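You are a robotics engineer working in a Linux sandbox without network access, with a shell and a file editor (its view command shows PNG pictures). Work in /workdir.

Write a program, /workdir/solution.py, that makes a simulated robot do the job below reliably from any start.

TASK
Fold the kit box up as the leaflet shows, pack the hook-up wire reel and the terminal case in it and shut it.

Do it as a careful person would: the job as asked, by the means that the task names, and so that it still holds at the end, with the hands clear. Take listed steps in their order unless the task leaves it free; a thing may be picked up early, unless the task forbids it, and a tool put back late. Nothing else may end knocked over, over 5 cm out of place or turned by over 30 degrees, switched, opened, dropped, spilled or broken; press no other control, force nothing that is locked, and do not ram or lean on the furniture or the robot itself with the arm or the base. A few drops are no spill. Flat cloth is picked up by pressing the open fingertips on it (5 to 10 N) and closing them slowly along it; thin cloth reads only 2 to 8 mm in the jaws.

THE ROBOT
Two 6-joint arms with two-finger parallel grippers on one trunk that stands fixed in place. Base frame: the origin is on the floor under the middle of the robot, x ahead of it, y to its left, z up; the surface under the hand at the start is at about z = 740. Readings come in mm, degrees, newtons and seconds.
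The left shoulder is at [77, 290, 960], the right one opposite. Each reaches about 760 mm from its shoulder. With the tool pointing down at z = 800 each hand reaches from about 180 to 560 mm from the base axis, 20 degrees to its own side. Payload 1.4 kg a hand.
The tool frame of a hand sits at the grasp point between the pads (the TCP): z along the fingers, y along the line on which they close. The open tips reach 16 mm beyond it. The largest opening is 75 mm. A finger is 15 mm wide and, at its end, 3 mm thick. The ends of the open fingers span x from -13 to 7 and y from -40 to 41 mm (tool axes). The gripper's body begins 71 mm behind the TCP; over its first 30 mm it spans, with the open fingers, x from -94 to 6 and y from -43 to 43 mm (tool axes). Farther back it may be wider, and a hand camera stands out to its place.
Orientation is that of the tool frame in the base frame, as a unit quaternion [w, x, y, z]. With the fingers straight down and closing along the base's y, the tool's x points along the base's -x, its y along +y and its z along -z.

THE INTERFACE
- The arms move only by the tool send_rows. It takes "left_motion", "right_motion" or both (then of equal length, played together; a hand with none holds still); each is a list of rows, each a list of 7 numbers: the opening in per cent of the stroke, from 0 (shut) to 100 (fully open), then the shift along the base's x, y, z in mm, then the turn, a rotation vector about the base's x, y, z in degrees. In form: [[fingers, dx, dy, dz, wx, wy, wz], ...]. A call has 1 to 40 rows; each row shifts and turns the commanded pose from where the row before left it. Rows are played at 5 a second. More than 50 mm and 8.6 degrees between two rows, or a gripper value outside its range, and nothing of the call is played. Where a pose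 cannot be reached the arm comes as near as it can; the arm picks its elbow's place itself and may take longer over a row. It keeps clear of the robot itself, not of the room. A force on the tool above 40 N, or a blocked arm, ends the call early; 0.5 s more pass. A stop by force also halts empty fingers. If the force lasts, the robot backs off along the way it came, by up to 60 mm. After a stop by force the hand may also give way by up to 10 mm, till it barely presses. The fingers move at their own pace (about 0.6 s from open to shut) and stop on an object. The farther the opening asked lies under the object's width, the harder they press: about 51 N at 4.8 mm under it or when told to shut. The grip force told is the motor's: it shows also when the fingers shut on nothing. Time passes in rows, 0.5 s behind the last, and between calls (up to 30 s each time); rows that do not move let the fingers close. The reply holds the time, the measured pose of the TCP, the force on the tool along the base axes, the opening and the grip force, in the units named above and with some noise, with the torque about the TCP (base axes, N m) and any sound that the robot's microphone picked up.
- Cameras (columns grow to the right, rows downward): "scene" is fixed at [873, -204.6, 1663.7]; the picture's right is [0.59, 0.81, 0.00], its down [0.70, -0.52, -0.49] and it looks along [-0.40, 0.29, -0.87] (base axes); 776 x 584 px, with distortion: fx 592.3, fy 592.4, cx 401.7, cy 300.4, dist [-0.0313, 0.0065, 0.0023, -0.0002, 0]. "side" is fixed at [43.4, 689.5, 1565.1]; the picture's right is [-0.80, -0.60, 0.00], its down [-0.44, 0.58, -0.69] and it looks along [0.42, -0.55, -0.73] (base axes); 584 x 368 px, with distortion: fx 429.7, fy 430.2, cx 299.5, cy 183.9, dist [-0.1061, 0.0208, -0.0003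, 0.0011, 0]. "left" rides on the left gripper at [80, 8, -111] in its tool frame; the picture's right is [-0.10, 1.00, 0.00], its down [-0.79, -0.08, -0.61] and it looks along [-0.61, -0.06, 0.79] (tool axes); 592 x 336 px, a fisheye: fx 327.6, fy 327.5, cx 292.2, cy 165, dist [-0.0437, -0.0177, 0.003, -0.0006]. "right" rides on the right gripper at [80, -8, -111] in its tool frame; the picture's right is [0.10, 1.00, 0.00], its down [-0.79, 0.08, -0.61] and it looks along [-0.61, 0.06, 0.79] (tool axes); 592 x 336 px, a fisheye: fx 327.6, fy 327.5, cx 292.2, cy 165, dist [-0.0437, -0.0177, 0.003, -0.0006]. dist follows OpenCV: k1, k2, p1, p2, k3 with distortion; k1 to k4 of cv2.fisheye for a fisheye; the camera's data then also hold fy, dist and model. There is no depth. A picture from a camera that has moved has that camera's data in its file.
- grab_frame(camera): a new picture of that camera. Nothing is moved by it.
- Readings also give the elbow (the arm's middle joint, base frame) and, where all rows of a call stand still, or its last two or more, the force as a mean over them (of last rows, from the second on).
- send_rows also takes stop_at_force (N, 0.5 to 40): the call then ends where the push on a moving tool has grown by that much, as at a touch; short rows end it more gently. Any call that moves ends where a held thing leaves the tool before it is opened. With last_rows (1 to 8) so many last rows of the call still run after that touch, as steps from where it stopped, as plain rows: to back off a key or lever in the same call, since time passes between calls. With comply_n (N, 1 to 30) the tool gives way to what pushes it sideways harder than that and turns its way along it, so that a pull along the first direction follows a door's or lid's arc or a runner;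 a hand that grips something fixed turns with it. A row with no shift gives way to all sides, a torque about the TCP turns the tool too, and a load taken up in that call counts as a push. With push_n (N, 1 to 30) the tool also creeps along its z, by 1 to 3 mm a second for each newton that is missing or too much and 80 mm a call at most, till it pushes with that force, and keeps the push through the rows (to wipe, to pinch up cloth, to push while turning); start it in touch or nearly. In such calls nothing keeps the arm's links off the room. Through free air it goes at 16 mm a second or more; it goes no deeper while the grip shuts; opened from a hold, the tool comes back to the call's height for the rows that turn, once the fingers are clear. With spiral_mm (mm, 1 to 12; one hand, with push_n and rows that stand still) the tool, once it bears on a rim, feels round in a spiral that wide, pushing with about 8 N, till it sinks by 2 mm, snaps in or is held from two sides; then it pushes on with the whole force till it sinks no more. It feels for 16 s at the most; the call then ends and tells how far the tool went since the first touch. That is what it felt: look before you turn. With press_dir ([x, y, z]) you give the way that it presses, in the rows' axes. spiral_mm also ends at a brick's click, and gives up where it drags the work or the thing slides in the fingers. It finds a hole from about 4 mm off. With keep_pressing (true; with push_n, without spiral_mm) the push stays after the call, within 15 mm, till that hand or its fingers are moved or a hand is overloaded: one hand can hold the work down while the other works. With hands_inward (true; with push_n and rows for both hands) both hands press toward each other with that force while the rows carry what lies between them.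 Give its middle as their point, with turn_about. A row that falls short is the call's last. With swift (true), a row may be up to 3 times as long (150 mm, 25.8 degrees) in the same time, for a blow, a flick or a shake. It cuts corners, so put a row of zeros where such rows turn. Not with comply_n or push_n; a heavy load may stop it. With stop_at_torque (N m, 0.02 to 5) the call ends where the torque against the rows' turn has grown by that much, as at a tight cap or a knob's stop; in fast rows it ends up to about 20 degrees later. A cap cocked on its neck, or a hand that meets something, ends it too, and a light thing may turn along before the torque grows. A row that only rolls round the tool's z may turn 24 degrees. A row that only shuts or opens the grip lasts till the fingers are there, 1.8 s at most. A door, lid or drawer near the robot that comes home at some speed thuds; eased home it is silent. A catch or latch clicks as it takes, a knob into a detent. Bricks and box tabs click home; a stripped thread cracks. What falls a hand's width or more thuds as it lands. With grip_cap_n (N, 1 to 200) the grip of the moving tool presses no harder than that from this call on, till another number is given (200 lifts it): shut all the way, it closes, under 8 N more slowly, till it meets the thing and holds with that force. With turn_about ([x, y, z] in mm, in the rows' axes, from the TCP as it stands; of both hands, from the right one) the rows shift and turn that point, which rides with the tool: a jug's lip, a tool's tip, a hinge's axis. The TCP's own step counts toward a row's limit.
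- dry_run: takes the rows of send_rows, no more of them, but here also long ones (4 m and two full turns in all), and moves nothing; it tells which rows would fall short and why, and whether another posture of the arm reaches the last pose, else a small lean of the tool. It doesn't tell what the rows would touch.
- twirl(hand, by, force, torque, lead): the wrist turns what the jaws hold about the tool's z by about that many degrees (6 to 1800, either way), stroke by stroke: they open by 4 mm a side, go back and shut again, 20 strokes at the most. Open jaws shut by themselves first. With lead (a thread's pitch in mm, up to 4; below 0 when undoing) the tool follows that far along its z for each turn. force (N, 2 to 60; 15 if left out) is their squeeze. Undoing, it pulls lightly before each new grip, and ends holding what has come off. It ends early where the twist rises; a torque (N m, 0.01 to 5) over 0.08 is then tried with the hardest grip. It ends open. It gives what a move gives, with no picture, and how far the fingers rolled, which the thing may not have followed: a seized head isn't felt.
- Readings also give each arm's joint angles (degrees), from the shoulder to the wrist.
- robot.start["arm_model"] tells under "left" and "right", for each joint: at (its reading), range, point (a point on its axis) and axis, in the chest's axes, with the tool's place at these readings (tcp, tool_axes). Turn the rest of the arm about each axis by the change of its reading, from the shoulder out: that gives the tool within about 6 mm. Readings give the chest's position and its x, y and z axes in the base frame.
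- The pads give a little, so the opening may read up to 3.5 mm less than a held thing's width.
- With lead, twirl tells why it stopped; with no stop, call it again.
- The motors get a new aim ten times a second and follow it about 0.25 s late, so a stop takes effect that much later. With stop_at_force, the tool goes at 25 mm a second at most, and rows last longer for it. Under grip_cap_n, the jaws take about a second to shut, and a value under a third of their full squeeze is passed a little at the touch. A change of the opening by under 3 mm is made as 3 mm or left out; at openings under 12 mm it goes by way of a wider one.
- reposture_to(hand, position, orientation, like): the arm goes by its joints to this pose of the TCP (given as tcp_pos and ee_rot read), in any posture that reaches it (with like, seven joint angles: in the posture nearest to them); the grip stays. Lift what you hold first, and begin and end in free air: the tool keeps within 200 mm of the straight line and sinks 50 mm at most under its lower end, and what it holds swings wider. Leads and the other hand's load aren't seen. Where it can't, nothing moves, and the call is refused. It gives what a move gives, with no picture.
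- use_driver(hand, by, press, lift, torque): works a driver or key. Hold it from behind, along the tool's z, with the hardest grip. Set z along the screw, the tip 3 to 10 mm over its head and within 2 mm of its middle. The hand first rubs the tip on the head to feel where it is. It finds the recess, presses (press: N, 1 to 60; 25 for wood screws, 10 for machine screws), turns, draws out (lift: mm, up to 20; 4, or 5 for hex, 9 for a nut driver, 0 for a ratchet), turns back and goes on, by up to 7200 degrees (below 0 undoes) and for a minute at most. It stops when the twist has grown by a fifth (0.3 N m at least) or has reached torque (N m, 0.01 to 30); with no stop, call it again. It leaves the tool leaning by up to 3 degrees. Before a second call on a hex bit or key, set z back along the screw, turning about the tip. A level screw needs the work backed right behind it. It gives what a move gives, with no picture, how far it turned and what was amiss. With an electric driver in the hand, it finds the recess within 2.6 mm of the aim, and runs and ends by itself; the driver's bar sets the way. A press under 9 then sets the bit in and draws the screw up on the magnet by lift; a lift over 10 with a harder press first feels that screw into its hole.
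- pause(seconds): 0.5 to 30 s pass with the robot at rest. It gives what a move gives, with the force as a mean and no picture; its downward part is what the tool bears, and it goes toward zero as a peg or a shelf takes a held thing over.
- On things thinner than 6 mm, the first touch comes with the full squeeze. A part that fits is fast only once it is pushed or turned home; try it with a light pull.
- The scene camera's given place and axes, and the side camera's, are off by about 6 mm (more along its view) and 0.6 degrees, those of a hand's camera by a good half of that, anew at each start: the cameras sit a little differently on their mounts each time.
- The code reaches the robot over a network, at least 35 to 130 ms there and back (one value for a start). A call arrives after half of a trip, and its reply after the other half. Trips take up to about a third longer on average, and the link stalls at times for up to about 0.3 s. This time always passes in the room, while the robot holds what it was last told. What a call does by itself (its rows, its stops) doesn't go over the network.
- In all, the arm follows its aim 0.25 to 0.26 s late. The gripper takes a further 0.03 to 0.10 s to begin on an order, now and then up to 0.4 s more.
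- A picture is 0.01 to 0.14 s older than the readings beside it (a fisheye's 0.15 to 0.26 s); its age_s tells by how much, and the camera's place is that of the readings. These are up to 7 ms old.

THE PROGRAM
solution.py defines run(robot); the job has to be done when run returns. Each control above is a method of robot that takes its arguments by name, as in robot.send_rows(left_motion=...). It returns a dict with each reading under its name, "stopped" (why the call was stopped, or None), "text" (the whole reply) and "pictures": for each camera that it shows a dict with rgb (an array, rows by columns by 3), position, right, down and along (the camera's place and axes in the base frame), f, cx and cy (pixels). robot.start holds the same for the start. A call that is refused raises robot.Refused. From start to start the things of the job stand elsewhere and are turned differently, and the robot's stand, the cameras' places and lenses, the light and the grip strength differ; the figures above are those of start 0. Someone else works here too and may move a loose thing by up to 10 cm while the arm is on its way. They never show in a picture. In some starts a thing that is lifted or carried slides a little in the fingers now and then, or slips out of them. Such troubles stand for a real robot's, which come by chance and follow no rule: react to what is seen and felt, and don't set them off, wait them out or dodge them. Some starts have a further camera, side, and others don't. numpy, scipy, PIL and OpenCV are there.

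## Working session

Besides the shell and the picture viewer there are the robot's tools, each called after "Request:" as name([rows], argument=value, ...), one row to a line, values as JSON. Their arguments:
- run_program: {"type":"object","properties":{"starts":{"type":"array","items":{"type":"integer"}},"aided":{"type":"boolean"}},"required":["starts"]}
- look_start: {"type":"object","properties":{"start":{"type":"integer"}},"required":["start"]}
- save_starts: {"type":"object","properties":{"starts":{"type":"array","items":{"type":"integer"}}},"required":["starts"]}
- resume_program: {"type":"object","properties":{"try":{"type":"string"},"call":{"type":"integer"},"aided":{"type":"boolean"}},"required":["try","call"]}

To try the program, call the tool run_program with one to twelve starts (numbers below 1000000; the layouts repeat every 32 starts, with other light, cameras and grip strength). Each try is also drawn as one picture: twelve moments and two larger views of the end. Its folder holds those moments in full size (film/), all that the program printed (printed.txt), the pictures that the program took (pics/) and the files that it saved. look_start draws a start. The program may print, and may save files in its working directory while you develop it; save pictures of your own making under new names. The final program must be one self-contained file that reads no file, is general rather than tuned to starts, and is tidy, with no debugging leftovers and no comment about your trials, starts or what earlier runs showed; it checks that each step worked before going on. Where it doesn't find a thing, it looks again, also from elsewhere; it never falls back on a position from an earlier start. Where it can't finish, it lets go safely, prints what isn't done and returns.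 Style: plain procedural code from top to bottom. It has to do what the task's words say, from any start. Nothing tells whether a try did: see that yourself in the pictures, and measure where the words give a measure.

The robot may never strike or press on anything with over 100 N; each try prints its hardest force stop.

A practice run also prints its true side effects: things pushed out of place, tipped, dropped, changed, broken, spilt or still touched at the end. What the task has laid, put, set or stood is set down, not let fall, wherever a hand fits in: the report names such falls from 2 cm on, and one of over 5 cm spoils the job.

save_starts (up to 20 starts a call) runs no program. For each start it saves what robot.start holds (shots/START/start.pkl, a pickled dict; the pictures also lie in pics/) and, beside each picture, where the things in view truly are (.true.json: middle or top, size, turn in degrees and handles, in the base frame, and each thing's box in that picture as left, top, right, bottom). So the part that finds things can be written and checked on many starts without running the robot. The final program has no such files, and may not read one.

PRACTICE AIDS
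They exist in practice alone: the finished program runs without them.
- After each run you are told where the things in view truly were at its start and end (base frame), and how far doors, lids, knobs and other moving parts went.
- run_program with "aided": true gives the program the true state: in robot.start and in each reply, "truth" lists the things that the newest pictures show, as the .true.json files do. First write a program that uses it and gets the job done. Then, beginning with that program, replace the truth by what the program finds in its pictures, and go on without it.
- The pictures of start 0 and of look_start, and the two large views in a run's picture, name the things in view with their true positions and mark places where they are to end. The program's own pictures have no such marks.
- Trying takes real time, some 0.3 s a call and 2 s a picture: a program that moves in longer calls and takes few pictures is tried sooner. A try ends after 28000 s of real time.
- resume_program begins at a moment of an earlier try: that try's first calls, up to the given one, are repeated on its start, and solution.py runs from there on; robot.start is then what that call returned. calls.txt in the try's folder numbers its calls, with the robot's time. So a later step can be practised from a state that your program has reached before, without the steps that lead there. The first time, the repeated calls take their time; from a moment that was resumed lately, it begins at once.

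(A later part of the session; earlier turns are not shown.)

```bash
cd /workdir && cat core.py
```

```text
from types import SimpleNamespace

import cv2
import numpy as np
from scipy.spatial.transform import Rotation

S = SimpleNamespace()
LEFT, RIGHT = 1, -1
NAME = {LEFT: "left", RIGHT: "right"}
TABLE = 740.0
RAD = np.pi / 180


class GiveUp(Exception):
    pass


# ---------------------------------------------------------------- geometry

def vec(*a):
    return np.array(a, float)


def unit(a):
    return np.asarray(a, float) / np.linalg.norm(a)


def turn(degrees):
    return Rotation.from_rotvec(np.asarray(degrees, float) * RAD).as_matrix()


def turn_of(R):
    return Rotation.from_matrix(R).as_rotvec() / RAD


def rx(a):
    return turn([a, 0, 0])


def ry(a):
    return turn([0, a, 0])


def rz(a):
    return turn([0, 0, a])


def cos(a):
    return np.cos(a * RAD)


def sin(a):
    return np.sin(a * RAD)


DOWN = np.diag([-1.0, 1.0, -1.0])
TIP = vec(0, 0, 16)
APEX = vec(5.3, 39.4, 16)

# ---------------------------------------------------------------- the blank


def mirrored(outline):
    return [(u, -v) for u, v in outline[::-1]]


def whole(half):
    return half + mirrored(half)


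SIDE = [(63.3, 81.5), (63.3, 129.4), (-63.3, 129.4), (-63.3, 81.5)]
FRONT_EAR = [(-63.3, 127.4), (-103, 127.4), (-122.3, 117.4), (-122.3, 84.2), (-63.3, 84.2)]
BACK_EAR = [(63.3, 84.2), (118.8, 84.2), (118.8, 117), (99, 127.4), (63.3, 127.4)]
WING = [(231, 77), (216.3, 116.9), (166, 116.9), (143, 105.2), (127.6, 92.7), (120.2, 77)]
INNER = [(-121.5, 78), (-166, 75.4), (-166, 62), (-169, 61), (-169, 29), (-166, 28)]
SLOT = [(-62.2, 26.2), (-62.2, 62.8), (-57.6, 62.8), (-57.6, 26.2)]
# panel: parent, point on the crease, axis of the crease, outline, numbers of its cut edges
PANELS = {
    "base": (None, (0, 0), (1, 0), whole([(66.6, 81.5), (-66.6, 81.5)]), []),
    "left side": ("base", (0, 81.5), (1, 0), SIDE, [1]),
    "right side": ("base", (0, -81.5), (-1, 0), mirrored(SIDE), [1]),
    "left front ear": ("left side", (-63.3, 0), (0, 1), FRONT_EAR, [0, 1, 2, 3]),
    "right front ear": ("right side", (-63.3, 0), (0, 1), mirrored(FRONT_EAR), [0, 1, 2, 3]),
    "left back ear": ("left side", (63.3, 0), (0, -1), BACK_EAR, [0, 1, 2, 3]),
    "right back ear": ("right side", (63.3, 0), (0, -1), mirrored(BACK_EAR), [0, 1, 2, 3]),
    "front wall": ("base", (-66.6, 0), (0, 1), whole([(-66.6, 82), (-114.6, 82)]), [0, 2]),
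    "wall top": ("front wall", (-114.6, 0), (0, 1), whole([(-114.6, 78), (-121.5, 78)]), [0, 2]),
    "inner wall": ("wall top", (-121.5, 0), (0, 1), whole(INNER), [0, 1, 3, 5, 7, 9, 10]),
    "back wall": ("base", (66.6, 0), (0, -1), whole([(114.5, 81), (66.6, 81)]), [0, 2]),
    "lid": ("back wall", (114.5, 0), (0, -1), whole([(237.6, 77), (114.5, 77)]), []),
    "left lid wing": ("lid", (0, 77), (1, 0), WING, [0, 1, 2, 3, 4]),
    "right lid wing": ("lid", (0, -77), (-1, 0), mirrored(WING), [0, 1, 2, 3, 4]),
    "lid flap": ("lid", (237.6, 0), (0, -1), whole([(277.5, 61), (237.6, 72)]), [0, 2, 3]),
}
PARTS = list(PANELS)


def edge_samples():
    """Points along the cut edges: panel, u, v and the edge's direction."""
    rows = []
    for k, (_, _, _, outline, cut) in enumerate(PANELS.values()):
        edges = [(outline[i], outline[(i + 1) % len(outline)]) for i in cut]
        if k == 0:
            edges = [(s[i], s[(i + 1) % 4]) for s in (SLOT, mirrored(SLOT)) for i in range(4)]
        for a, b in edges:
            a, d = vec(*a), vec(*b) - a
            length = np.linalg.norm(d)
            n = max(1, int((length - 2) / 4))
            rows += [[k, *(a + unit(d) * (1 + (length - 2) * (i + 0.5) / n)), *unit(d)] for i in range(n)]
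    return np.array(rows)


def half_planes(outline):
    p = cv2.convexHull(np.float32(outline))[:, 0]
    d = np.roll(p, -1, 0) - p
    n = np.c_[d[:, 1], -d[:, 0]] / np.linalg.norm(d, axis=1)[:, None]
    return np.c_[n, (n * p).sum(1)]


def creases_above(part):
    return [] if part == "base" else [part] + creases_above(PANELS[part][0])


SAMPLES = edge_samples()
OWNER = SAMPLES[:, 0].astype(int)
HULLS = [half_planes(p[3]) for p in PANELS.values()]
CARRIES = np.array([[a in creases_above(b) for a in PARTS] for b in PARTS])
CREASE_AT = np.array([[*p[1], 0.0] for p in PANELS.values()])
CREASE_AXIS = np.array([[*p[2], 0.0] for p in PANELS.values()])


def panel_frames(angles):
    """Rotation and origin of every panel in the box's frame."""
    folds = turn(CREASE_AXIS * angles[:, None])
    Rs, ts = [np.eye(3)], [vec(0, 0, 1.5)]
    for k in range(1, len(PARTS)):
        up = PARTS.index(PANELS[PARTS[k]][0])
        ts.append(ts[up] + Rs[up] @ (CREASE_AT[k] - folds[k] @ CREASE_AT[k]))
        Rs.append(Rs[up] @ folds[k])
    return np.array(Rs), np.array(ts)


# ---------------------------------------------------------------- what is believed
# One Kalman state: for each arm its joint offsets, its stand's shift and its camera's
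# mount; then the box's place and turn; then the angle of every crease.

ARM = {LEFT: 0, RIGHT: 15}
BOX = slice(30, 33)
FOLD = slice(33, 33 + len(PARTS))
ARM_SPREAD = [0.7, 0.7, 0.7, 3, 3, 3, 8, 8, 8, 2.5, 2.5, 2.5, 0.35, 0.35, 0.35]


def fold(part):
    return S.x[FOLD][PARTS.index(part)]


def believe(index, value, spread):
    S.x[index] = value
    S.P[index, :] = S.P[:, index] = 0
    S.P[index, index] = spread ** 2


def expect(part, angle, spread):
    believe(FOLD.start + PARTS.index(part), angle, spread)


def doubt_box(mm, degrees):
    S.P[BOX, BOX] += np.diag([mm, mm, degrees]) ** 2


def box_frame(x=None):
    cx, cy, yaw = (S.x if x is None else x)[BOX]
    return vec(cx, cy, TABLE), rz(yaw)


# ---------------------------------------------------------------- the arms

JOINTS = [0, 1, 3, 4, 5, 6]
STIFFNESS = vec(70, 70, 70, 10, 11, 10) * RAD
FLEX = vec(0.15, 0.05, 0.02, 0.75, 0, 0)
FRICTION = vec(0.25, 0.85, 0.5, 0.42, 0.41, 0.45)
BACKLASH = vec(0.17, 0, 0, 0, 0, 0)


def joint_frames(h, q):
    """TCP, tool axes, and each joint's point and axis, for joint angles in degrees."""
    arm = S.arm[h]
    R, t, points, axes = np.eye(3), np.zeros(3), [], []
    for point, axis, Q in zip(arm.points, arm.axes, turn(arm.axes * (q - arm.at)[:, None])):
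        points.append(R @ point + t)
        axes.append(R @ axis)
        t, R = t + R @ (point - Q @ point), R @ Q
    return R @ arm.tcp + t, R @ arm.tool, np.array(points), np.array(axes)


def forward(h, q):
    """Pose of the point between the fingertips, and its Jacobian (mm and degrees by degrees)."""
    p, R, points, axes = joint_frames(h, q)
    p = p + R @ TIP
    return p, R, np.vstack([np.cross(axes, p - points).T * RAD, axes.T])


def inverse(h, p, R, q):
    """Joint angles near q for a pose of the fingertips, and how far they miss it."""
    scale = vec(1, 1, 1, 5, 5, 5)
    for _ in range(30):
        p0, R0, J = forward(h, q)
        miss = np.r_[p - p0, turn_of(R @ R0.T)] * scale
        if np.abs(miss).max() < 0.005:
            break
        J = J * scale[:, None]
        step = np.linalg.solve(J.T @ J + 0.002 * np.eye(6), J.T @ miss)
        q = q + step * min(1, 20 / np.abs(step).max())
    return q, np.linalg.norm(miss)


def read_pose(h):
    w, x, y, z = S.reply[NAME[h] + "_ee_rot"]
    R = Rotation.from_quat([x, y, z, w]).as_matrix()
    return vec(*S.reply[NAME[h] + "_tcp_pos"]) + R @ TIP, R


def read_joints(h):
    return inverse(h, *read_pose(h), vec(*S.reply[NAME[h] + "_joint angles"])[JOINTS])[0]


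def true_pose(h, q, x=None):
    """Where the fingertips really are when the motors read q."""
    x = (S.x if x is None else x)[ARM[h]:]
    p, R, _ = forward(h, q + x[:6] - S.arm[h].slack)
    return p + x[6:9], R


def width_of(h):
    return S.reply[NAME[h] + "_gripper_width"]


def take_readings(h):
    """Makes the measured pose the wanted one, as the robot does after a stop."""
    arm = S.arm[h]
    arm.q, arm.sent = read_joints(h), read_pose(h)
    arm.wrench, arm.slack = np.zeros(6), np.zeros(6)


def set_up(robot):
    S.robot, S.reply, S.arm = robot, robot.start, {}
    S.x = np.zeros(FOLD.stop)
    S.P = np.diag(np.r_[ARM_SPREAD, ARM_SPREAD, 10, 10, 3, np.full(len(PARTS), 0.01)] ** 2)
    chest = vec(*robot.start["chest position"])
    for h, name in NAME.items():
        model = robot.start["arm_model"][name]
        axes = np.array(model["axis"])[JOINTS]
        S.arm[h] = SimpleNamespace(
            at=vec(*model["at"])[JOINTS], range=np.array(model["range"])[JOINTS],
            points=np.array(model["point"])[JOINTS] + chest, axes=axes / np.linalg.norm(axes, axis=1)[:, None],
            tcp=vec(*model["tcp"]) + chest, tool=Rotation.from_matrix(np.array(model["tool_axes"]).T).as_matrix(),
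            width=min(75.0, width_of(h)), heading=np.zeros(6), seen_at=np.zeros(6))
        take_readings(h)


def way(point, R, width, force=(0, 0, 0), finger=0, torque=(0, 0, 0), side=LEFT, frame=None):
    """A waypoint, given in the box's frame and mirrored for side=RIGHT.

    point is the middle between the fingertips, or the tip of finger +1 or -1; force acts there."""
    origin, B = frame or box_frame()
    M = np.diag([1.0, side, 1.0])
    lever = R @ vec(0, finger * width / 2, 0)
    torque = np.cross(lever / 1000, force) + torque
    return (origin + B @ M @ (point - lever), B @ M @ R @ M, width,
            np.r_[B @ M @ force, side * B @ M @ torque])


ROOM = (np.zeros(3), np.eye(3))


def here(h):
    arm = S.arm[h]
    return (*true_pose(h, arm.q), arm.width, arm.wrench)


def rows_to(h, p, R, width, wrench):
    """Rows that aim the soft joints past a pose by their friction and by the load they are to bear."""
    arm, x = S.arm[h], S.x[ARM[h]:]
    before = arm.q + x[:6] - arm.slack
    q, miss = inverse(h, p - x[6:9], R, before)
    if miss > 2 or np.any(q - x[:6] < arm.range[:, 0] - 3) or np.any(q - x[:6] > arm.range[:, 1] + 3):
        raise GiveUp(f"the {NAME[h]} hand can't reach {p.round()}")
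    J = forward(h, q)[2]
    torque = J[:3].T @ wrench[:3] / RAD / 1000 + J[3:].T @ wrench[3:]
    arm.heading = np.clip(arm.heading + (q - before) / 0.1, -1, 1)
    arm.slack = FLEX * torque + BACKLASH * np.tanh((torque + 0.3 * arm.heading) / 0.1)
    arm.q, arm.width, arm.wrench = q - x[:6] + arm.slack, width, wrench
    p, R, _ = forward(h, arm.q + FRICTION * arm.heading + torque / STIFFNESS)
    shift = p - R @ TIP - (arm.sent[0] - arm.sent[1] @ TIP)
    row = np.r_[width / 0.75, shift, turn_of(R @ arm.sent[1].T)]
    arm.sent = p, R
    return row


def move(paths, speed=25, spin=6, ramp=4, rest=0, **options):
    """Moves one hand or both along waypoints; speed, spin and ramp are mm, degrees and N a row."""
    rows = {h: [] for h in paths}
    for goals in zip(*paths.values()):
        legs = {h: (here(h), goal) for h, goal in zip(paths, goals)}
        n = max(int(np.ceil(max(np.linalg.norm(b[0] - a[0]) / speed, np.linalg.norm(turn_of(b[1] @ a[1].T)) / spin,
                                np.linalg.norm(b[3][:3] - a[3][:3]) / ramp, 1e-3))) for a, b in legs.values())
        for t in np.arange(1, n + 1) / n:
            step = {h: rows_to(h, a[0] + (b[0] - a[0]) * t, turn(turn_of(b[1] @ a[1].T) * t) @ a[1],
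                               a[2] + (b[2] - a[2]) * t, a[3] + (b[3] - a[3]) * t) for h, (a, b) in legs.items()}
            parts = 1 + int(max(max(np.linalg.norm(r[1:4]) / 48, np.linalg.norm(r[4:]) / 8.3) for r in step.values()))
            for h, r in step.items():
                rows[h] += [[float(np.clip(r[0], 0, 100)), *(r[1:] / parts).tolist()]] * parts
    for h in paths:
        rows[h] += [rows[h][-1][:1] + [0.0] * 6] * rest
    for first in range(0, len(next(iter(rows.values()))), 40):
        S.reply = S.robot.send_rows(**{NAME[h] + "_motion": r[first:first + 40] for h, r in rows.items()}, **options)
        if S.reply["stopped"]:
            for h in paths:
                take_readings(h)
            return False
    return True


def lag(h):
    """How far the fingertips are from where they are wanted, in the box's frame."""
    return box_frame()[1].T @ (true_pose(h, read_joints(h))[0] - here(h)[0])


# ---------------------------------------------------------------- seeing

def lens(cam, X):
    x, y, z = X[..., 0], X[..., 1], X[..., 2]
    k = cam["dist"]
    if cam["model"] == "fisheye":
        r = np.hypot(x, y) + 1e-9
        th = np.minimum(np.arctan2(r, z), 1.4)
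        d = th * np.polyval([k[3], k[2], k[1], k[0], 1], th * th) / r
        a, b = x * d, y * d
    else:
        x, y = x / z, y / z
        r2 = x * x + y * y
        s = np.polyval([k[4], k[1], k[0], 1], r2)
        a = x * s + 2 * k[2] * x * y + k[3] * (r2 + 2 * x * x)
        b = y * s + k[2] * (r2 + 2 * y * y) + 2 * k[3] * x * y
    return np.stack([cam["f"] * a + cam["cx"], cam["fy"] * b + cam["cy"]], -1)


def picture(source):
    """A new picture of a hand's camera or of a fixed one."""
    name = NAME.get(source, source)
    cam = dict(S.robot.grab_frame(camera=name)["pictures"][name], hand=source if source in NAME else None)
    cam["eye"] = vec(*cam["position"])
    cam["axes"] = Rotation.from_matrix(np.array([cam["right"], cam["down"], cam["along"]]).T).as_matrix()
    cam["soft"] = cv2.GaussianBlur(cam["rgb"].astype(np.float32), (0, 0), 0.7)
    if cam["hand"]:
        p, R = read_pose(source)
        cam.update(q=read_joints(source), mount=(R.T @ (cam["eye"] - p), R.T @ cam["axes"]), width=width_of(source))
    return cam


def mount_of(cam, x):
    x = x[ARM[cam["hand"]]:]
    return cam["mount"][0] + x[9:12], turn(x[12:15]) @ cam["mount"][1]


def camera_in_room(cam, x):
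    if not cam["hand"]:
        return cam["eye"], cam["axes"]
    p, R = true_pose(cam["hand"], cam["q"], x)
    eye, axes = mount_of(cam, x)
    return p + R @ eye, R @ axes


def camera_in_box(cam, x):
    (origin, B), (eye, axes) = box_frame(x), camera_in_room(cam, x)
    return B.T @ (eye - origin), B.T @ axes


def find_fingertips(cam):
    """Fixes a hand camera's mount by the two open fingertips, seen against the card."""
    def predict(x):
        eye, axes = mount_of(cam, x)
        return lens(cam, (np.array([APEX * [1, -1, 1], APEX]) - TIP - eye) @ axes).ravel()

    seen = []
    for px in predict(S.x).reshape(2, 2):
        x0, y0 = np.int32(px) - [35, 28]
        light = cv2.resize(cam["soft"][y0:y0 + 70, x0:x0 + 70].max(2), None, fx=4, fy=4)
        dark, bright = np.percentile(light[180:], 8), np.median(light[:100])
        _, labels, stats, _ = cv2.connectedComponentsWithStats(np.uint8(light < (dark + bright) / 2))
        if bright < 1.7 * dark or len(stats) < 2:
            return False
        ys, xs = np.nonzero(labels == 1 + np.argmax(stats[1:, 4]))
        top = ys < ys.min() + 12
        seen += [x0 + xs[top].mean() / 4 - 0.375, y0 + ys[top].mean() / 4 - 0.375]
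    miss = seen - predict(S.x)
    H = np.array([predict(S.x + 0.1 * e) - predict(S.x) for e in np.eye(len(S.x))]).T / 0.1
    spread = H @ S.P @ H.T + 0.8 ** 2 * np.eye(4)
    if miss @ np.linalg.solve(spread, miss) > 25:
        return False
    gain = S.P @ H.T @ np.linalg.inv(spread)
    S.x, S.P = S.x + gain @ miss, S.P - gain @ H @ S.P
    return True


def covered(Rs, ts, eye, P, own):
    """Which points have another panel in front of them, and which have one behind them."""
    front, behind = np.zeros(len(P), bool), np.zeros(len(P), bool)
    for k, hull in enumerate(HULLS):
        e = Rs[k].T @ (eye - ts[k])
        D = (P - ts[k]) @ Rs[k] - e
        t = (np.sign(e[2]) * 1.5 - e[2]) / np.where(abs(D[:, 2]) < 1e-6, 1e-6, D[:, 2])
        hit = (((e[:2] + D[:, :2] * t[:, None]) @ hull[:, :2].T - hull[:, 2]).max(1) < 0.5) & (own != k) & (t > 0)
        front |= hit & (t < 0.99)
        behind |= hit & (t > 1.01)
    return front, behind


def edges_in_view(cam, eye, axes, angles):
    """The edge samples that a camera should show, with their pixels and outward normals."""
    Rs, ts = panel_frames(angles)
    R = Rs[OWNER]
    face = np.sign(((eye - ts[OWNER]) * R[:, :, 2]).sum(1))
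    local = np.c_[SAMPLES[:, 1:3], 1.5 * face]
    P = np.einsum("nij,nj->ni", R, local) + ts[OWNER]
    along = np.einsum("nij,nj->ni", R[:, :, :2], SAMPLES[:, 3:5])
    px = lens(cam, (P - eye) @ axes)
    d = lens(cam, (P + along - eye) @ axes) - px
    out = lens(cam, (P + np.cross(along, R[:, :, 2]) - eye) @ axes) - px
    normal = np.c_[d[:, 1], -d[:, 0]] / (np.linalg.norm(d, axis=1)[:, None] + 1e-9)
    normal *= np.sign((normal * out).sum(1))[:, None]
    sight = (eye - P) / np.linalg.norm(eye - P, axis=1)[:, None]
    front, behind = covered(Rs, ts, eye, P, OWNER)
    ok = ~front & np.all((px > 3) & (px < vec(*cam["rgb"].shape[1::-1]) - 4), axis=1)
    ok &= (abs((sight * R[:, :, 2]).sum(1)) > 0.15) & (((P - eye) @ axes)[:, 2] > 20)
    return SimpleNamespace(owner=OWNER[ok], local=local[ok], px=px[ok], normal=normal[ok], on_card=behind[ok])


def seek_edges(cam, view, reach):
    """Searches along each normal for the card's edge; gives where it is and whether it was found."""
    steps = np.arange(-reach - 5, reach + 6)
    X = np.float32(view.px[:, None] + view.normal[:, None] * steps[None, :, None])
    across = np.float32(view.normal[:, ::-1] * [1, -1])[:, None]
    red, green, blue = np.moveaxis(sum(
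        cv2.remap(cam["soft"], X + across * j, None, cv2.INTER_LINEAR, borderMode=cv2.BORDER_REPLICATE)
        for j in (-1, 0, 1)) / 3, 2, 0)
    warm = (red - blue) / (red + blue + 10)
    card = (warm > 0.11) & (warm < 0.5) & (green > blue) & (green > 0.66 * red) & (red > 45)
    finger = (warm < 0.11) & (warm > -0.07) & (red + green + blue < 200)
    tone = red - 0.4 * blue

    def at(A, j):
        return A[:, 5 + j:len(steps) - 5 + j]

    drop = (at(tone, -1) - at(tone, 1)) / (at(tone, -3) + 15)
    drop = np.where(view.on_card[:, None], np.maximum(drop, -0.7 * drop), drop)
    drop = drop * (at(card, -3) & ~(at(finger, 3) & at(finger, 5)))
    best = np.argmax(drop * np.exp(-0.5 * (steps[5:-5] / (0.9 * reach)) ** 2), 1)
    i, j = np.arange(len(best)), np.clip(best, 1, 2 * reach - 1)
    a, b, c = drop[i, j - 1], drop[i, j], drop[i, j + 1]
    offset = j - reach + np.clip(0.5 * (a - c) / np.minimum(a - 2 * b + c, -1e-6), -1, 1)
    return view.px + view.normal * offset[:, None], (b > 0.12) & (best == j)


def fit_box(cam, reaches=(12, 8, 5, 3, 3), wobble=1.0):
    """Fits the box's edges in a picture. Gives the new state, its covariance and the edges that match."""
    n = len(S.x)
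    prior = np.zeros((n + 6, n + 6))
    prior[:n, :n] = S.P
    prior[n:, n:] = np.diag(np.repeat([0.4, 0.08] if cam["hand"] else [6, 0.6], 3) * wobble) ** 2
    weight0, x0 = np.linalg.inv(prior), np.r_[S.x, np.zeros(6)]

    def camera(x):
        eye, axes = camera_in_box(cam, x)
        return eye + x[n:n + 3], turn(x[n + 3:]) @ axes

    x, moves = x0.copy(), np.zeros((6, n + 6))
    eye, axes = camera(x)
    for i in [*range(FOLD.start), *range(n, n + 6)]:
        e, a = camera(x + 0.01 * np.eye(n + 6)[i])
        moves[:, i] = np.r_[e - eye, turn_of(a @ axes.T)] / 0.01
    for reach in reaches:
        view = edges_in_view(cam, *camera(x), x[FOLD])
        if len(view.px) < 10:
            return S.x, S.P, view.owner[:0], view.owner
        seen, found = seek_edges(cam, view, reach)
        for _ in range(4):
            (eye, axes), (Rs, ts) = camera(x), panel_frames(x[FOLD])
            P = np.einsum("nij,nj->ni", Rs[view.owner], view.local) + ts[view.owner]
            px = lens(cam, (P - eye) @ axes)
            miss = ((seen - px) * view.normal).sum(1)
            G = np.stack([((lens(cam, (P + 0.1 * e - eye) @ axes) - px) * view.normal).sum(1) for e in np.eye(3)], 1) / 0.1
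            H = -np.c_[G, np.cross(P - eye, G) * RAD] @ moves
            pivots, hinges = np.einsum("kij,kj->ki", Rs, CREASE_AT) + ts, np.einsum("kij,kj->ki", Rs, CREASE_AXIS)
            H[:, FOLD] = (np.cross(P[:, None] - pivots, G[:, None]) * hinges).sum(2) * CARRIES[view.owner] * RAD
            w = found / (1 + (miss / (reach / 4)) ** 2) / (0.4 * reach) ** 2
            weight = weight0 + H.T @ (H * w[:, None])
            x = x + np.linalg.solve(weight, H.T @ (w * miss) + weight0 @ (x0 - x))
    cam["fitted"] = camera(x)
    return x[:n], np.linalg.inv(weight)[:n, :n], view.owner[found & (abs(miss) < 1.5)], view.owner


def look(h, reaches=(12, 8, 5, 3, 3)):
    """Takes a picture with a hand's camera and corrects the state by it."""
    cam, arm, first = picture(h), S.arm[h], ARM[h]
    drift = np.minimum(abs(cam["q"] - arm.seen_at), 40) * vec(0.001, 0.001, 0.001, 0.004, 0.004, 0.004)
    S.P[first:first + 6, first:first + 6] += np.diag(drift ** 2)
    arm.seen_at = cam["q"]
    S.x, S.P, cam["matched"], cam["expected"] = fit_box(cam, reaches, 1 + np.linalg.norm(arm.wrench[:3]) / 4)
    return cam
```

```bash
cd /workdir && cat task.py && cat dev.py && cat solution.py
```

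```text
from core import *

BENCH = vec(428, 0, 0)
WIDE = (30, 20, 12, 8, 5, 3, 3)
SPRING = 20


def part(side, name):
    return f"{NAME[side]} {name}"


def lean(out=0, back=0, roll=0):
    """Tool axes for the left hand: its top leans out to its own side and back toward the robot,
    and its body is rolled toward the other hand."""
    return rx(-out) @ ry(-back) @ rz(-roll) @ DOWN


def corner_drop(R, width=0):
    """How far the lowest corner of the fingertips lies under their middle."""
    return 5.5 * abs(R[2, 0]) + (width / 2 + 3) * abs(R[2, 1])


def park(h):
    return way(vec(280, 300, 930), DOWN, 75, side=h, frame=ROOM)


def raised(h, mm):
    p, R, width, _ = here(h)
    return p + [0, 0, mm], R, width, np.zeros(6)


def relax(h):
    """A waypoint where the hand really is, without any push."""
    return (*true_pose(h, read_joints(h)), S.arm[h].width, np.zeros(6))


def survey():
    for h in (LEFT, RIGHT):
        move({-h: [park(-h)], h: [way(vec(0, 0, 150), lean(back=10), 75, side=h)]}, speed=35, rest=1)
        find_fingertips(look(h, WIDE))
        for p, R in (((-30, 40, 90), lean(20, 0, 80)), ((20, -10, 70), lean(0, 25, -20)), ((-40, 0, 70), lean(25, 10, 30))):
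            move({h: [way(vec(*p), R, 75, side=h)]}, speed=35, spin=8, rest=1)
            find_fingertips(look(h))


def centre_blank():
    """Slides the blank under two fingertips to where both hands reach all of it."""
    def finger(h, spot, height, force=(0, 0, 0)):
        away = spot - S.arm[h].points[0]
        R = rz(np.arctan2(away[1], away[0]) / RAD) @ lean(back=22)
        return way(spot + [0, 0, height + corner_drop(R)], R, 0, force, frame=ROOM)

    for _ in range(14):
        (origin, B), off = box_frame(), BENCH - S.x[BOX]
        if np.linalg.norm(off[:2]) < 7 and abs(off[2]) < 4:
            return
        grips = {h: vec(-35, 85 * h, 3) for h in NAME}
        spots = {h: origin + B @ g for h, g in grips.items()}
        needs = {h: vec(*BENCH[:2], TABLE) + rz(BENCH[2]) @ g - spots[h] for h, g in grips.items()}
        share = min(1, 35 / max(np.linalg.norm(d) for d in needs.values()))
        off = off * share
        shifts = {h: origin + [*off[:2], 0] + rz(off[2]) @ B @ g - spots[h] for h, g in grips.items()}
        ends = {h: spots[h] + shifts[h] * (1.25 + 8 / (np.linalg.norm(shifts[h]) + 2)) for h in NAME}
        pull = {h: 3.5 * shifts[h] / (np.linalg.norm(shifts[h]) + 2) - [0, 0, 6] for h in NAME}
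        move({h: [finger(h, spots[h], 60), finger(h, spots[h], 10)] for h in NAME})
        move({h: [finger(h, spots[h], 0), finger(h, spots[h], 0, pull[h]), finger(h, ends[h], 0, pull[h]),
                  finger(h, ends[h], 0)] for h in NAME}, speed=6)
        move({h: [finger(h, ends[h], 90)] for h in NAME}, rest=1)
        S.x[BOX] += off
        doubt_box(8, 3)
        look(LEFT, WIDE)
        look(RIGHT)
    raise GiveUp("the blank doesn't slide into reach")


def press_base(h, force=18):
    """Holds the base down with the shut fingertips."""
    R = lean(out=28, back=10)
    spot = vec(3, 16, 3 + corner_drop(R))
    move({h: [way(spot + [0, 0, 80], R, 0, side=h), way(spot + [0, 0, 10], R, 0, side=h)]})
    move({h: [way(spot, R, 0, side=h), way(spot, R, 0, (0, 0, -force), side=h)]}, speed=5)


def lift_off(h):
    p, R, width, _ = here(h)
    move({h: [(p, R, width, np.zeros(6)), raised(h, 90)]})


def set_after(angle):
    """The angle that a crease springs back to from a fold this far."""
    return 0.55 * (angle - 10)


def fold_for(angle):
    return angle / 0.55 + 10


def flap_of(h, name):
    """A flap that is creased to the base. In its own frame it lies along y, seen as by the left hand."""
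    origin, B = box_frame()
    if name == "front wall":
        return SimpleNamespace(name=name, length=99.4, torque=0.23, tilt=15, stance=rz(-90) @ ACROSS, finger=-1,
                               frame=(origin + B @ vec(-66.6, 20 * h, 1.5), B @ rz(90 * h)))
    return SimpleNamespace(name=name, length=48, torque=0.18, tilt=25, stance=DOWN, finger=1, frame=(origin + B @ vec(0, 81.5 * h, 1.5), B))


ACROSS = lean(out=27, roll=90)


def on_flap(angle, r):
    """A point on a flap's outer face, and the directions along it and across it."""
    radial, normal = vec(0, cos(angle), sin(angle)), vec(0, -sin(angle), cos(angle))
    return r * radial - 1.5 * normal, radial, normal


def prise(h, flap):
    """Lifts a flat flap by the friction of one pad on its edge, till its crease takes a set."""
    R, need = rx(-8) @ flap.stance, 1600 * flap.torque / flap.length

    def pad(angle, push=0, lift=0, gap=0, height=0):
        point, radial, normal = on_flap(angle, flap.length + gap)
        return way(point + [0, 0, height + 5.5 * abs(R[2, 0])], R, 40, lift * normal - push * radial, flap.finger, side=h, frame=flap.frame)

    move({h: [pad(0, gap=8, height=70), pad(0, gap=8, height=14)]}, rest=1)
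    look(h)
    push = 1.92 * need
    move({h: [pad(0, 0, -2.5, gap=8), pad(0, 1, -2.5), pad(0, push, -2), pad(7, push, need / 3), pad(14, push, need / 1.5), pad(21, push, need),
              pad(27, push, need), pad(33, 0.9 * push, 0.8 * need)]}, speed=5)
    probe("prised")
    move({h: [pad(15, push / 3, 0), pad(12, gap=12)]}, speed=5)
    expect(flap.name, 12, 6)
    move({h: [pad(12, gap=12, height=30)]}, rest=1)
    look(h, WIDE)


def swing(h, at, start, ends, force):
    """Bends a crease along its arc, suiting the push to how far the finger trails.

    at(angle, force) is the pushing finger's waypoint. Tells whether the finger stayed on the card."""
    angle = start
    for end in ends:
        arc = np.linspace(angle, end, int((end - angle) / 10) + 2)[1:]
        if not move({h: [at(a, force * min(1, (a - start) / (fold_for(max(0, start)) - start))) for a in arc]}, speed=7, rest=1):
            return False
        trail = -lag(h) @ box_frame()[1].T @ unit(here(h)[3][:3])
        note(f"swing {end:.0f} force {force:.1f} trail {trail:.1f}", h)
        if abs(trail) > 15:
            return False
        angle, force = end, max(0.3, force + 0.1 * trail)
    return True


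def bend(h, flap, goal, hold=0):
    """Bends a flap that stands clear of the table over to an angle, with one pad behind it."""
    R, start = rx(-flap.tilt) @ flap.stance, fold(flap.name)
    depth = min(16, (on_flap(start, flap.length)[0][2] - 5.5 * abs(R[2, 0])) / cos(flap.tilt))

    def pad(angle, force, gap=0):
        point, radial, normal = on_flap(angle, flap.length)
        point = point - vec(0, sin(flap.tilt), cos(flap.tilt)) * depth if angle < 90 - flap.tilt else point - radial * depth
        force *= np.interp(angle, [55, 70], [1 - depth / flap.length, 1])
        push = force * (normal - radial * np.interp(angle, [10, 30, 60], [1.2, 0.6, 0]))
        return way(point + [0, gap, 0], R, 35, push, flap.finger, side=h, frame=flap.frame)

    move({h: [pad(start, 0, gap=12)]}, speed=10)
    force = 1000 * flap.torque / (flap.length - depth)
    swing(h, pad, start, [a for a in (100, 125) if a < goal] + [goal], 0.9 * force)
    if hold:
        move({h: [pad(goal, hold)]}, ramp=2)
        S.robot.pause(seconds=7)
    probe("over")
    back = set_after(goal) * (1.16 if hold else 1)
    move({h: [pad(a, force * (a - back) / (goal - back)) for a in np.linspace(goal, back, 5)[1:]] + [pad(back - 8, 0, gap=12)]}, speed=12)
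    expect(flap.name, back, 5)


def view_side(h):
    move({h: [raised(h, 30), way(vec(0, 110, 90), lean(out=35, roll=80), 75, side=h)]}, spin=8, rest=1)
    doubt_box(2, 1)
    look(h, WIDE)


def fold_sides():
    for h in (LEFT, RIGHT):
        move({h: [way(vec(0, 130, 110), lean(out=8), 40, side=h)]})
        press_base(-h)
        side = flap_of(h, part(h, "side"))
        prise(h, side)
        bend(h, side, 70)
        look(h, WIDE)
        bend(h, side, 142, hold=11)
        view_side(h)
        lift_off(-h)


def bulge(R, normal, rise):
    """How far the shut fingers stand out from their tips' middle toward a wall that reaches up by rise."""
    corners = np.array([[x, y, 0] for x in (-5.5, 5.5) for y in (-3, 3)]) @ R.T
    edges = np.array([[-0.76, 0, -1], [-0.76, 0, -1], [0, -0.28, -1], [0, 0.28, -1]]) @ R.T
    return (np.r_[corners, corners + edges * (rise - corners[:, 2:]) / edges[:, 2:]] @ normal).max()


def push_ear(h, end, goal):
    """Swings the ear at the front (end=-1) or back (end=1) of a side inward.

    The finger begins low on the ear, where it doesn't tip the side over."""
    name = part(h, "front ear" if end < 0 else "back ear")
    start = fold(name)

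    def tip(angle, force, gap=0, height=0):
        R = lean(out=np.interp(angle, [40, 130], [30, 10]), back=np.interp(angle, [20, 80], [12, 33] if end < 0 else [15, 0]))
        radial, normal = vec(end * cos(angle), -sin(angle), 0), vec(-end * sin(angle), -cos(angle), 0)
        z = np.interp(angle, [0, 30, 70, 100], [9, 15, 26, 29] if end < 0 else [9, 13, 19, 22])
        point = vec(63.3 * end, 82, z + height) + 45 * radial - (1.5 + bulge(R, normal, 45 - z) + gap) * normal
        return way(point, R, 0, force * (normal + radial * np.interp(angle, [90, 120], [0, 0.6])), side=h)

    move({h: [tip(start, 0, 15, 60), tip(start, 0, 15, 10), tip(start, 0, 10)]}, speed=15, spin=8)
    move({h: [tip(10, 2), tip(25, 2)]}, speed=7)
    for a in (50, 75, 100, 120, goal):
        move({h: [tip(a - 10, 1.2), tip(a, 1.2)]}, speed=7, rest=1)
        probe(str(a))
    S.robot.pause(seconds=6)
    probe("held")
    back = set_after(goal) * 1.16
    move({h: [tip(a, 0) for a in (goal - 20, back + 15, back)] + [tip(back, 0, 6, 50)]}, speed=12, rest=1)
    probe("free")
    expect(name, back, 6)


def right_side(h):
    """Stands a side upright again that its ears have drawn outward."""
    R = lean(out=30)
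    move({h: [way(vec(0, 115, 80), R, 0, side=h), way(vec(0, 115, 36), R, 0, side=h)]}, speed=15, spin=8)
    move({h: [way(vec(0, 85, 36), R, 0, (0, -2.5, 0), side=h)]}, speed=7, rest=1)
    probe("pushed")
    move({h: [way(vec(0, 105, 40), R, 0, side=h)]}, speed=10, rest=1)
    probe("free")


def fold_ears():
    for h in (RIGHT, LEFT):
        move({h: [way(vec(0, 130, 110), lean(out=27), 0, side=h)]})
        press_base(-h, force=14)
        for end in (-1, 1):
            push_ear(h, end, 140)
        right_side(h)
        view_side(h)
        lift_off(-h)


def raise_front():
    h = LEFT
    flap = flap_of(h, "front wall")
    move({h: [way(vec(-120, 60, 110), ACROSS, 40, side=h)]}, spin=8)
    press_base(-h, force=20)
    prise(h, flap)
    bend(h, flap, 92)
    move({h: [raised(h, 40)]}, rest=1)
    look(h, WIDE)


def on_inner(wall, top, inner, r):
    """A point on the inner wall's outer face, and the direction into that face."""
    angles = np.cumsum([wall, top, inner])
    normal = vec(sin(angles[2]), 0, cos(angles[2]))
    return vec(-66.6 - cos(angles) @ [48, 6.9, r], 22, 1.5 + sin(angles) @ [48, 6.9, r]) - 1.5 * normal, normal


def roll_front():
    h = LEFT
    start = fold("front wall")

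    def tip(wall, top, inner, force, width=52, gap=0):
        point, normal = on_inner(wall, top, inner, 31)
        slope = wall + top + inner
        R = ry(-np.interp(slope, [50, 90, 180], [17, 22, 3])) @ ACROSS
        edge = np.interp(slope, [160, 200], [3, 0]) + np.interp(slope, [40, 85], [12, 0])
        return way(point - [edge + gap, 0, -2], R, width, force * normal, finger=1, side=h)

    p, *rest = tip(start, 0, 0, 0, 14, gap=8)
    move({h: [(p + [0, 0, 60], *rest), (p, *rest)]}, speed=15)
    for stage in ([(start, 0, 0, 0, 14), (70, 3, 3, 1.2, 14), (88, 5, 5, 3, 26)], [(90, 15, 8, 8, 38), (90, 30, 8, 6.5)], [(90, 50, 8, 5.5), (90, 70, 8, 5.5)],
                  [(90, 90, 8, 5.5)], [(90, 93, 20, 9)], [(90, 93, 35, 8, 47)], [(90, 93, 50, 7, 39)], [(90, 93, 65, 7, 30)], [(90, 93, 80, 7, 20)]):
        move({h: [tip(*a) for a in stage]}, speed=5, rest=1)
        probe(str(stage[-1]))
    p, R, *_ = tip(90, 90, 90, 0, 10)
    move({h: [(p, R, 0, np.zeros(6))]}, speed=3, rest=4)
    probe("squeezed")
    move({h: [(p, R, 40, np.zeros(6))]}, rest=2)
    move({h: [way(vec(-64, 45, 65), ACROSS, 40, side=h), way(vec(-70, 70, 110), ACROSS, 40, side=h)]}, rest=1)
    probe("free")
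    look(h)
    lift_off(-h)


def probe(tag):
    pass


def note(*a):
    pass
"""dev harness: logging, checkpoints, truth"""
import pickle,os,sys,time,traceback,copy
import numpy as np, cv2
import core
from core import *
np.set_printoptions(precision=1,suppress=True,linewidth=250)
D=SimpleNamespace(n=0,truth={},tn={},cams=[],t0=time.time())
def say(*a):
    with open('out.txt','a') as f: print(*a,file=f)
class Proxy:
    def __init__(s,r): s.r=r; s.start=r.start; s.Refused=r.Refused
    def __getattr__(s,k):
        f=getattr(s.r,k)
        def g(**kw):
            r=f(**kw); D.n+=1
            for t in r.get('truth',[]) if k=='grab_frame' else []: D.truth[t['name']]=t; D.tn[t['name']]=D.n
            if k!='grab_frame':
                extra=[l[:260] for l in r['text'].split('\n') if not l.startswith(('time','left_','right_','chest','left joints','right joints','stops so far'))]
                if extra: say(f'[{D.n}] !!',extra)
                if 'out of reach' in r['text'] and D.strict: raise RuntimeError('short')
            return r
        return g
def short(p): return ''.join(w[0] for w in p.split())
def tangles(since=0):
    return {n[8:]:t['now'] for n,t in D.truth.items() if 'now' in t and D.tn[n]>=since}
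def tbox():
    b=D.truth['kit box']; return np.array([*b['centre'][:2],b['yaw']+90])
def truth(*cams,tag=''):
    n0=D.n+1
    for c in cams or ('scene',): keep(core.picture(c),tag)
    b=D.truth.get('kit box',{})
    T={short(k):v for k,v in sorted(tangles(n0).items())}; T['box']=(*b.get('centre'),b.get('yaw',0)+90,b.get('tilt'))
    say(f'      T',' '.join(f'{k}={v}' for k,v in T.items() if np.abs(np.subtract(v,D.said.get(k,0))).max()>0.7)); D.said.update({k:v for k,v in T.items() if np.abs(np.subtract(v,D.said.get(k,0))).max()>0.7})
def keep(cam,tag):
    c={k:v for k,v in cam.items() if k not in('soft','rgb')}
    D.cams.append(dict(n=D.n,tag=tag,cam=c,x=S.x.copy(),P=S.P.copy(),slack={h:a.slack.copy() for h,a in S.arm.items()},ang=tangles(D.n),truth={k:v for k,v in D.truth.items() if D.tn[k]==D.n},reply={k:v for k,v in S.reply.items() if k not in('pictures','truth','text','arm_model')}))
def show(tag,*hs):
    o=f'[{D.n}] {tag}'; c,B=box_frame()
    for h in hs:
        p,R=true_pose(h,read_joints(h))
        o+=f' {NAME[h][0]}: tip{B.T@(p-c)} lag{lag(h)} F{B.T@np.array(S.reply[NAME[h]+"_contact_force"])} w{width_of(h)}'
    say(o)
def use_truth(box=False):
    for p,a in tangles().items(): expect(p,a,0.5)
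    if box:
        for i,v in enumerate(tbox()): believe(30+i,v,0.7)
def checkpoint(name):
    st={k:v for k,v in vars(S).items() if k not in('robot','reply')}
    st['reply']={k:v for k,v in S.reply.items() if k not in('pictures','truth')}
    pickle.dump((D.n,st,D.truth,D.tn),open(f'ck_{name}.pkl','wb')); say(f'== checkpoint {name} call {D.n} t={S.reply["time"]} cpu={time.process_time():.0f}')
def run_steps(robot,steps,resume=None,stop=None):
    robot=Proxy(robot); names=[f.__name__ for f in steps]; first=0
    if resume:
        run,name=resume[:2]; D.n,st,D.truth,D.tn=pickle.load(open(f'/workdir/runs/{run}/ck_{name}.pkl','rb')); vars(S).update(st); S.robot=robot
        first=names.index(resume[2]) if len(resume)>2 else names.index(name)+1
    else:
        set_up(robot)
        for t in robot.start.get('truth',[]): D.truth[t['name']]=t; D.tn[t['name']]=0
    try:
        for f in steps[first:]:
            f(); checkpoint(f.__name__)
            if f.__name__==stop: break
    except Exception: say(traceback.format_exc()[-900:])
    pickle.dump((D.cams,S.arm),open('cams.pkl','wb'))
def draw(cam,eye,axes,angles,s=2):
    im=cv2.resize(cam['rgb'][...,::-1],None,fx=s,fy=s,interpolation=cv2.INTER_CUBIC)
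    for p in edges_in_view(cam,eye,axes,angles).px: cv2.circle(im,tuple(np.int32((p+.5)*s*16-8)),18,(0,0,255),-1,shift=4)
    return im
def hook(task):
    """logs every look; with D.fix the true crease angles replace the seen ones"""
    def lk(h,*a,**kw):
        x0,P0=S.x.copy(),S.P.copy(); cam=core.look(h,*a,**kw); keep(cam,'look'); D.cams[-1].update(x0=x0,P0=P0)
        T=tangles(D.n); sd=np.sqrt(np.diag(S.P))[FOLD]
        o=' '.join(f'{short(p)}={fold(p):.0f}~{sd[k]:.0f}/{T.get(p,"?")}' for k,p in enumerate(PARTS) if sd[k]>0.6 or abs(fold(p)-T.get(p,fold(p)))>1 or np.sqrt(np.diag(P0))[FOLD][k]>2)
        say(f'[{D.n}]   look {NAME[h][0]} {len(cam["matched"])}/{len(cam["expected"])} box',S.x[BOX],'err',S.x[BOX]-tbox() if D.tn.get('kit box')==D.n else '',o)
        if D.fix:
            for p,a in T.items():
                if abs(fold(p)-a)>1: expect(p,a,0.5)
        return cam
    def probe(tag): show(tag,*[h for h in NAME if S.arm[h].wrench[2]>-13 and true_pose(h,S.arm[h].q)[0][2]<920]); truth('scene',tag=tag)
    task.look=lk; task.probe=probe; task.note=lambda t,*h: show('  '+t,*h)
D.fix=True; D.strict=True; D.said={}
import sys; sys.path.insert(0,'/workdir')
from dev import *
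import task, exp
hook(task)
def fixb(): truth('scene'); use_truth(True)
def run(robot):
    run_steps(robot,[fixb,exp.raise_back,exp.fold_wings,exp.fold_flap],resume=('034_start0','near','fixb'))
```

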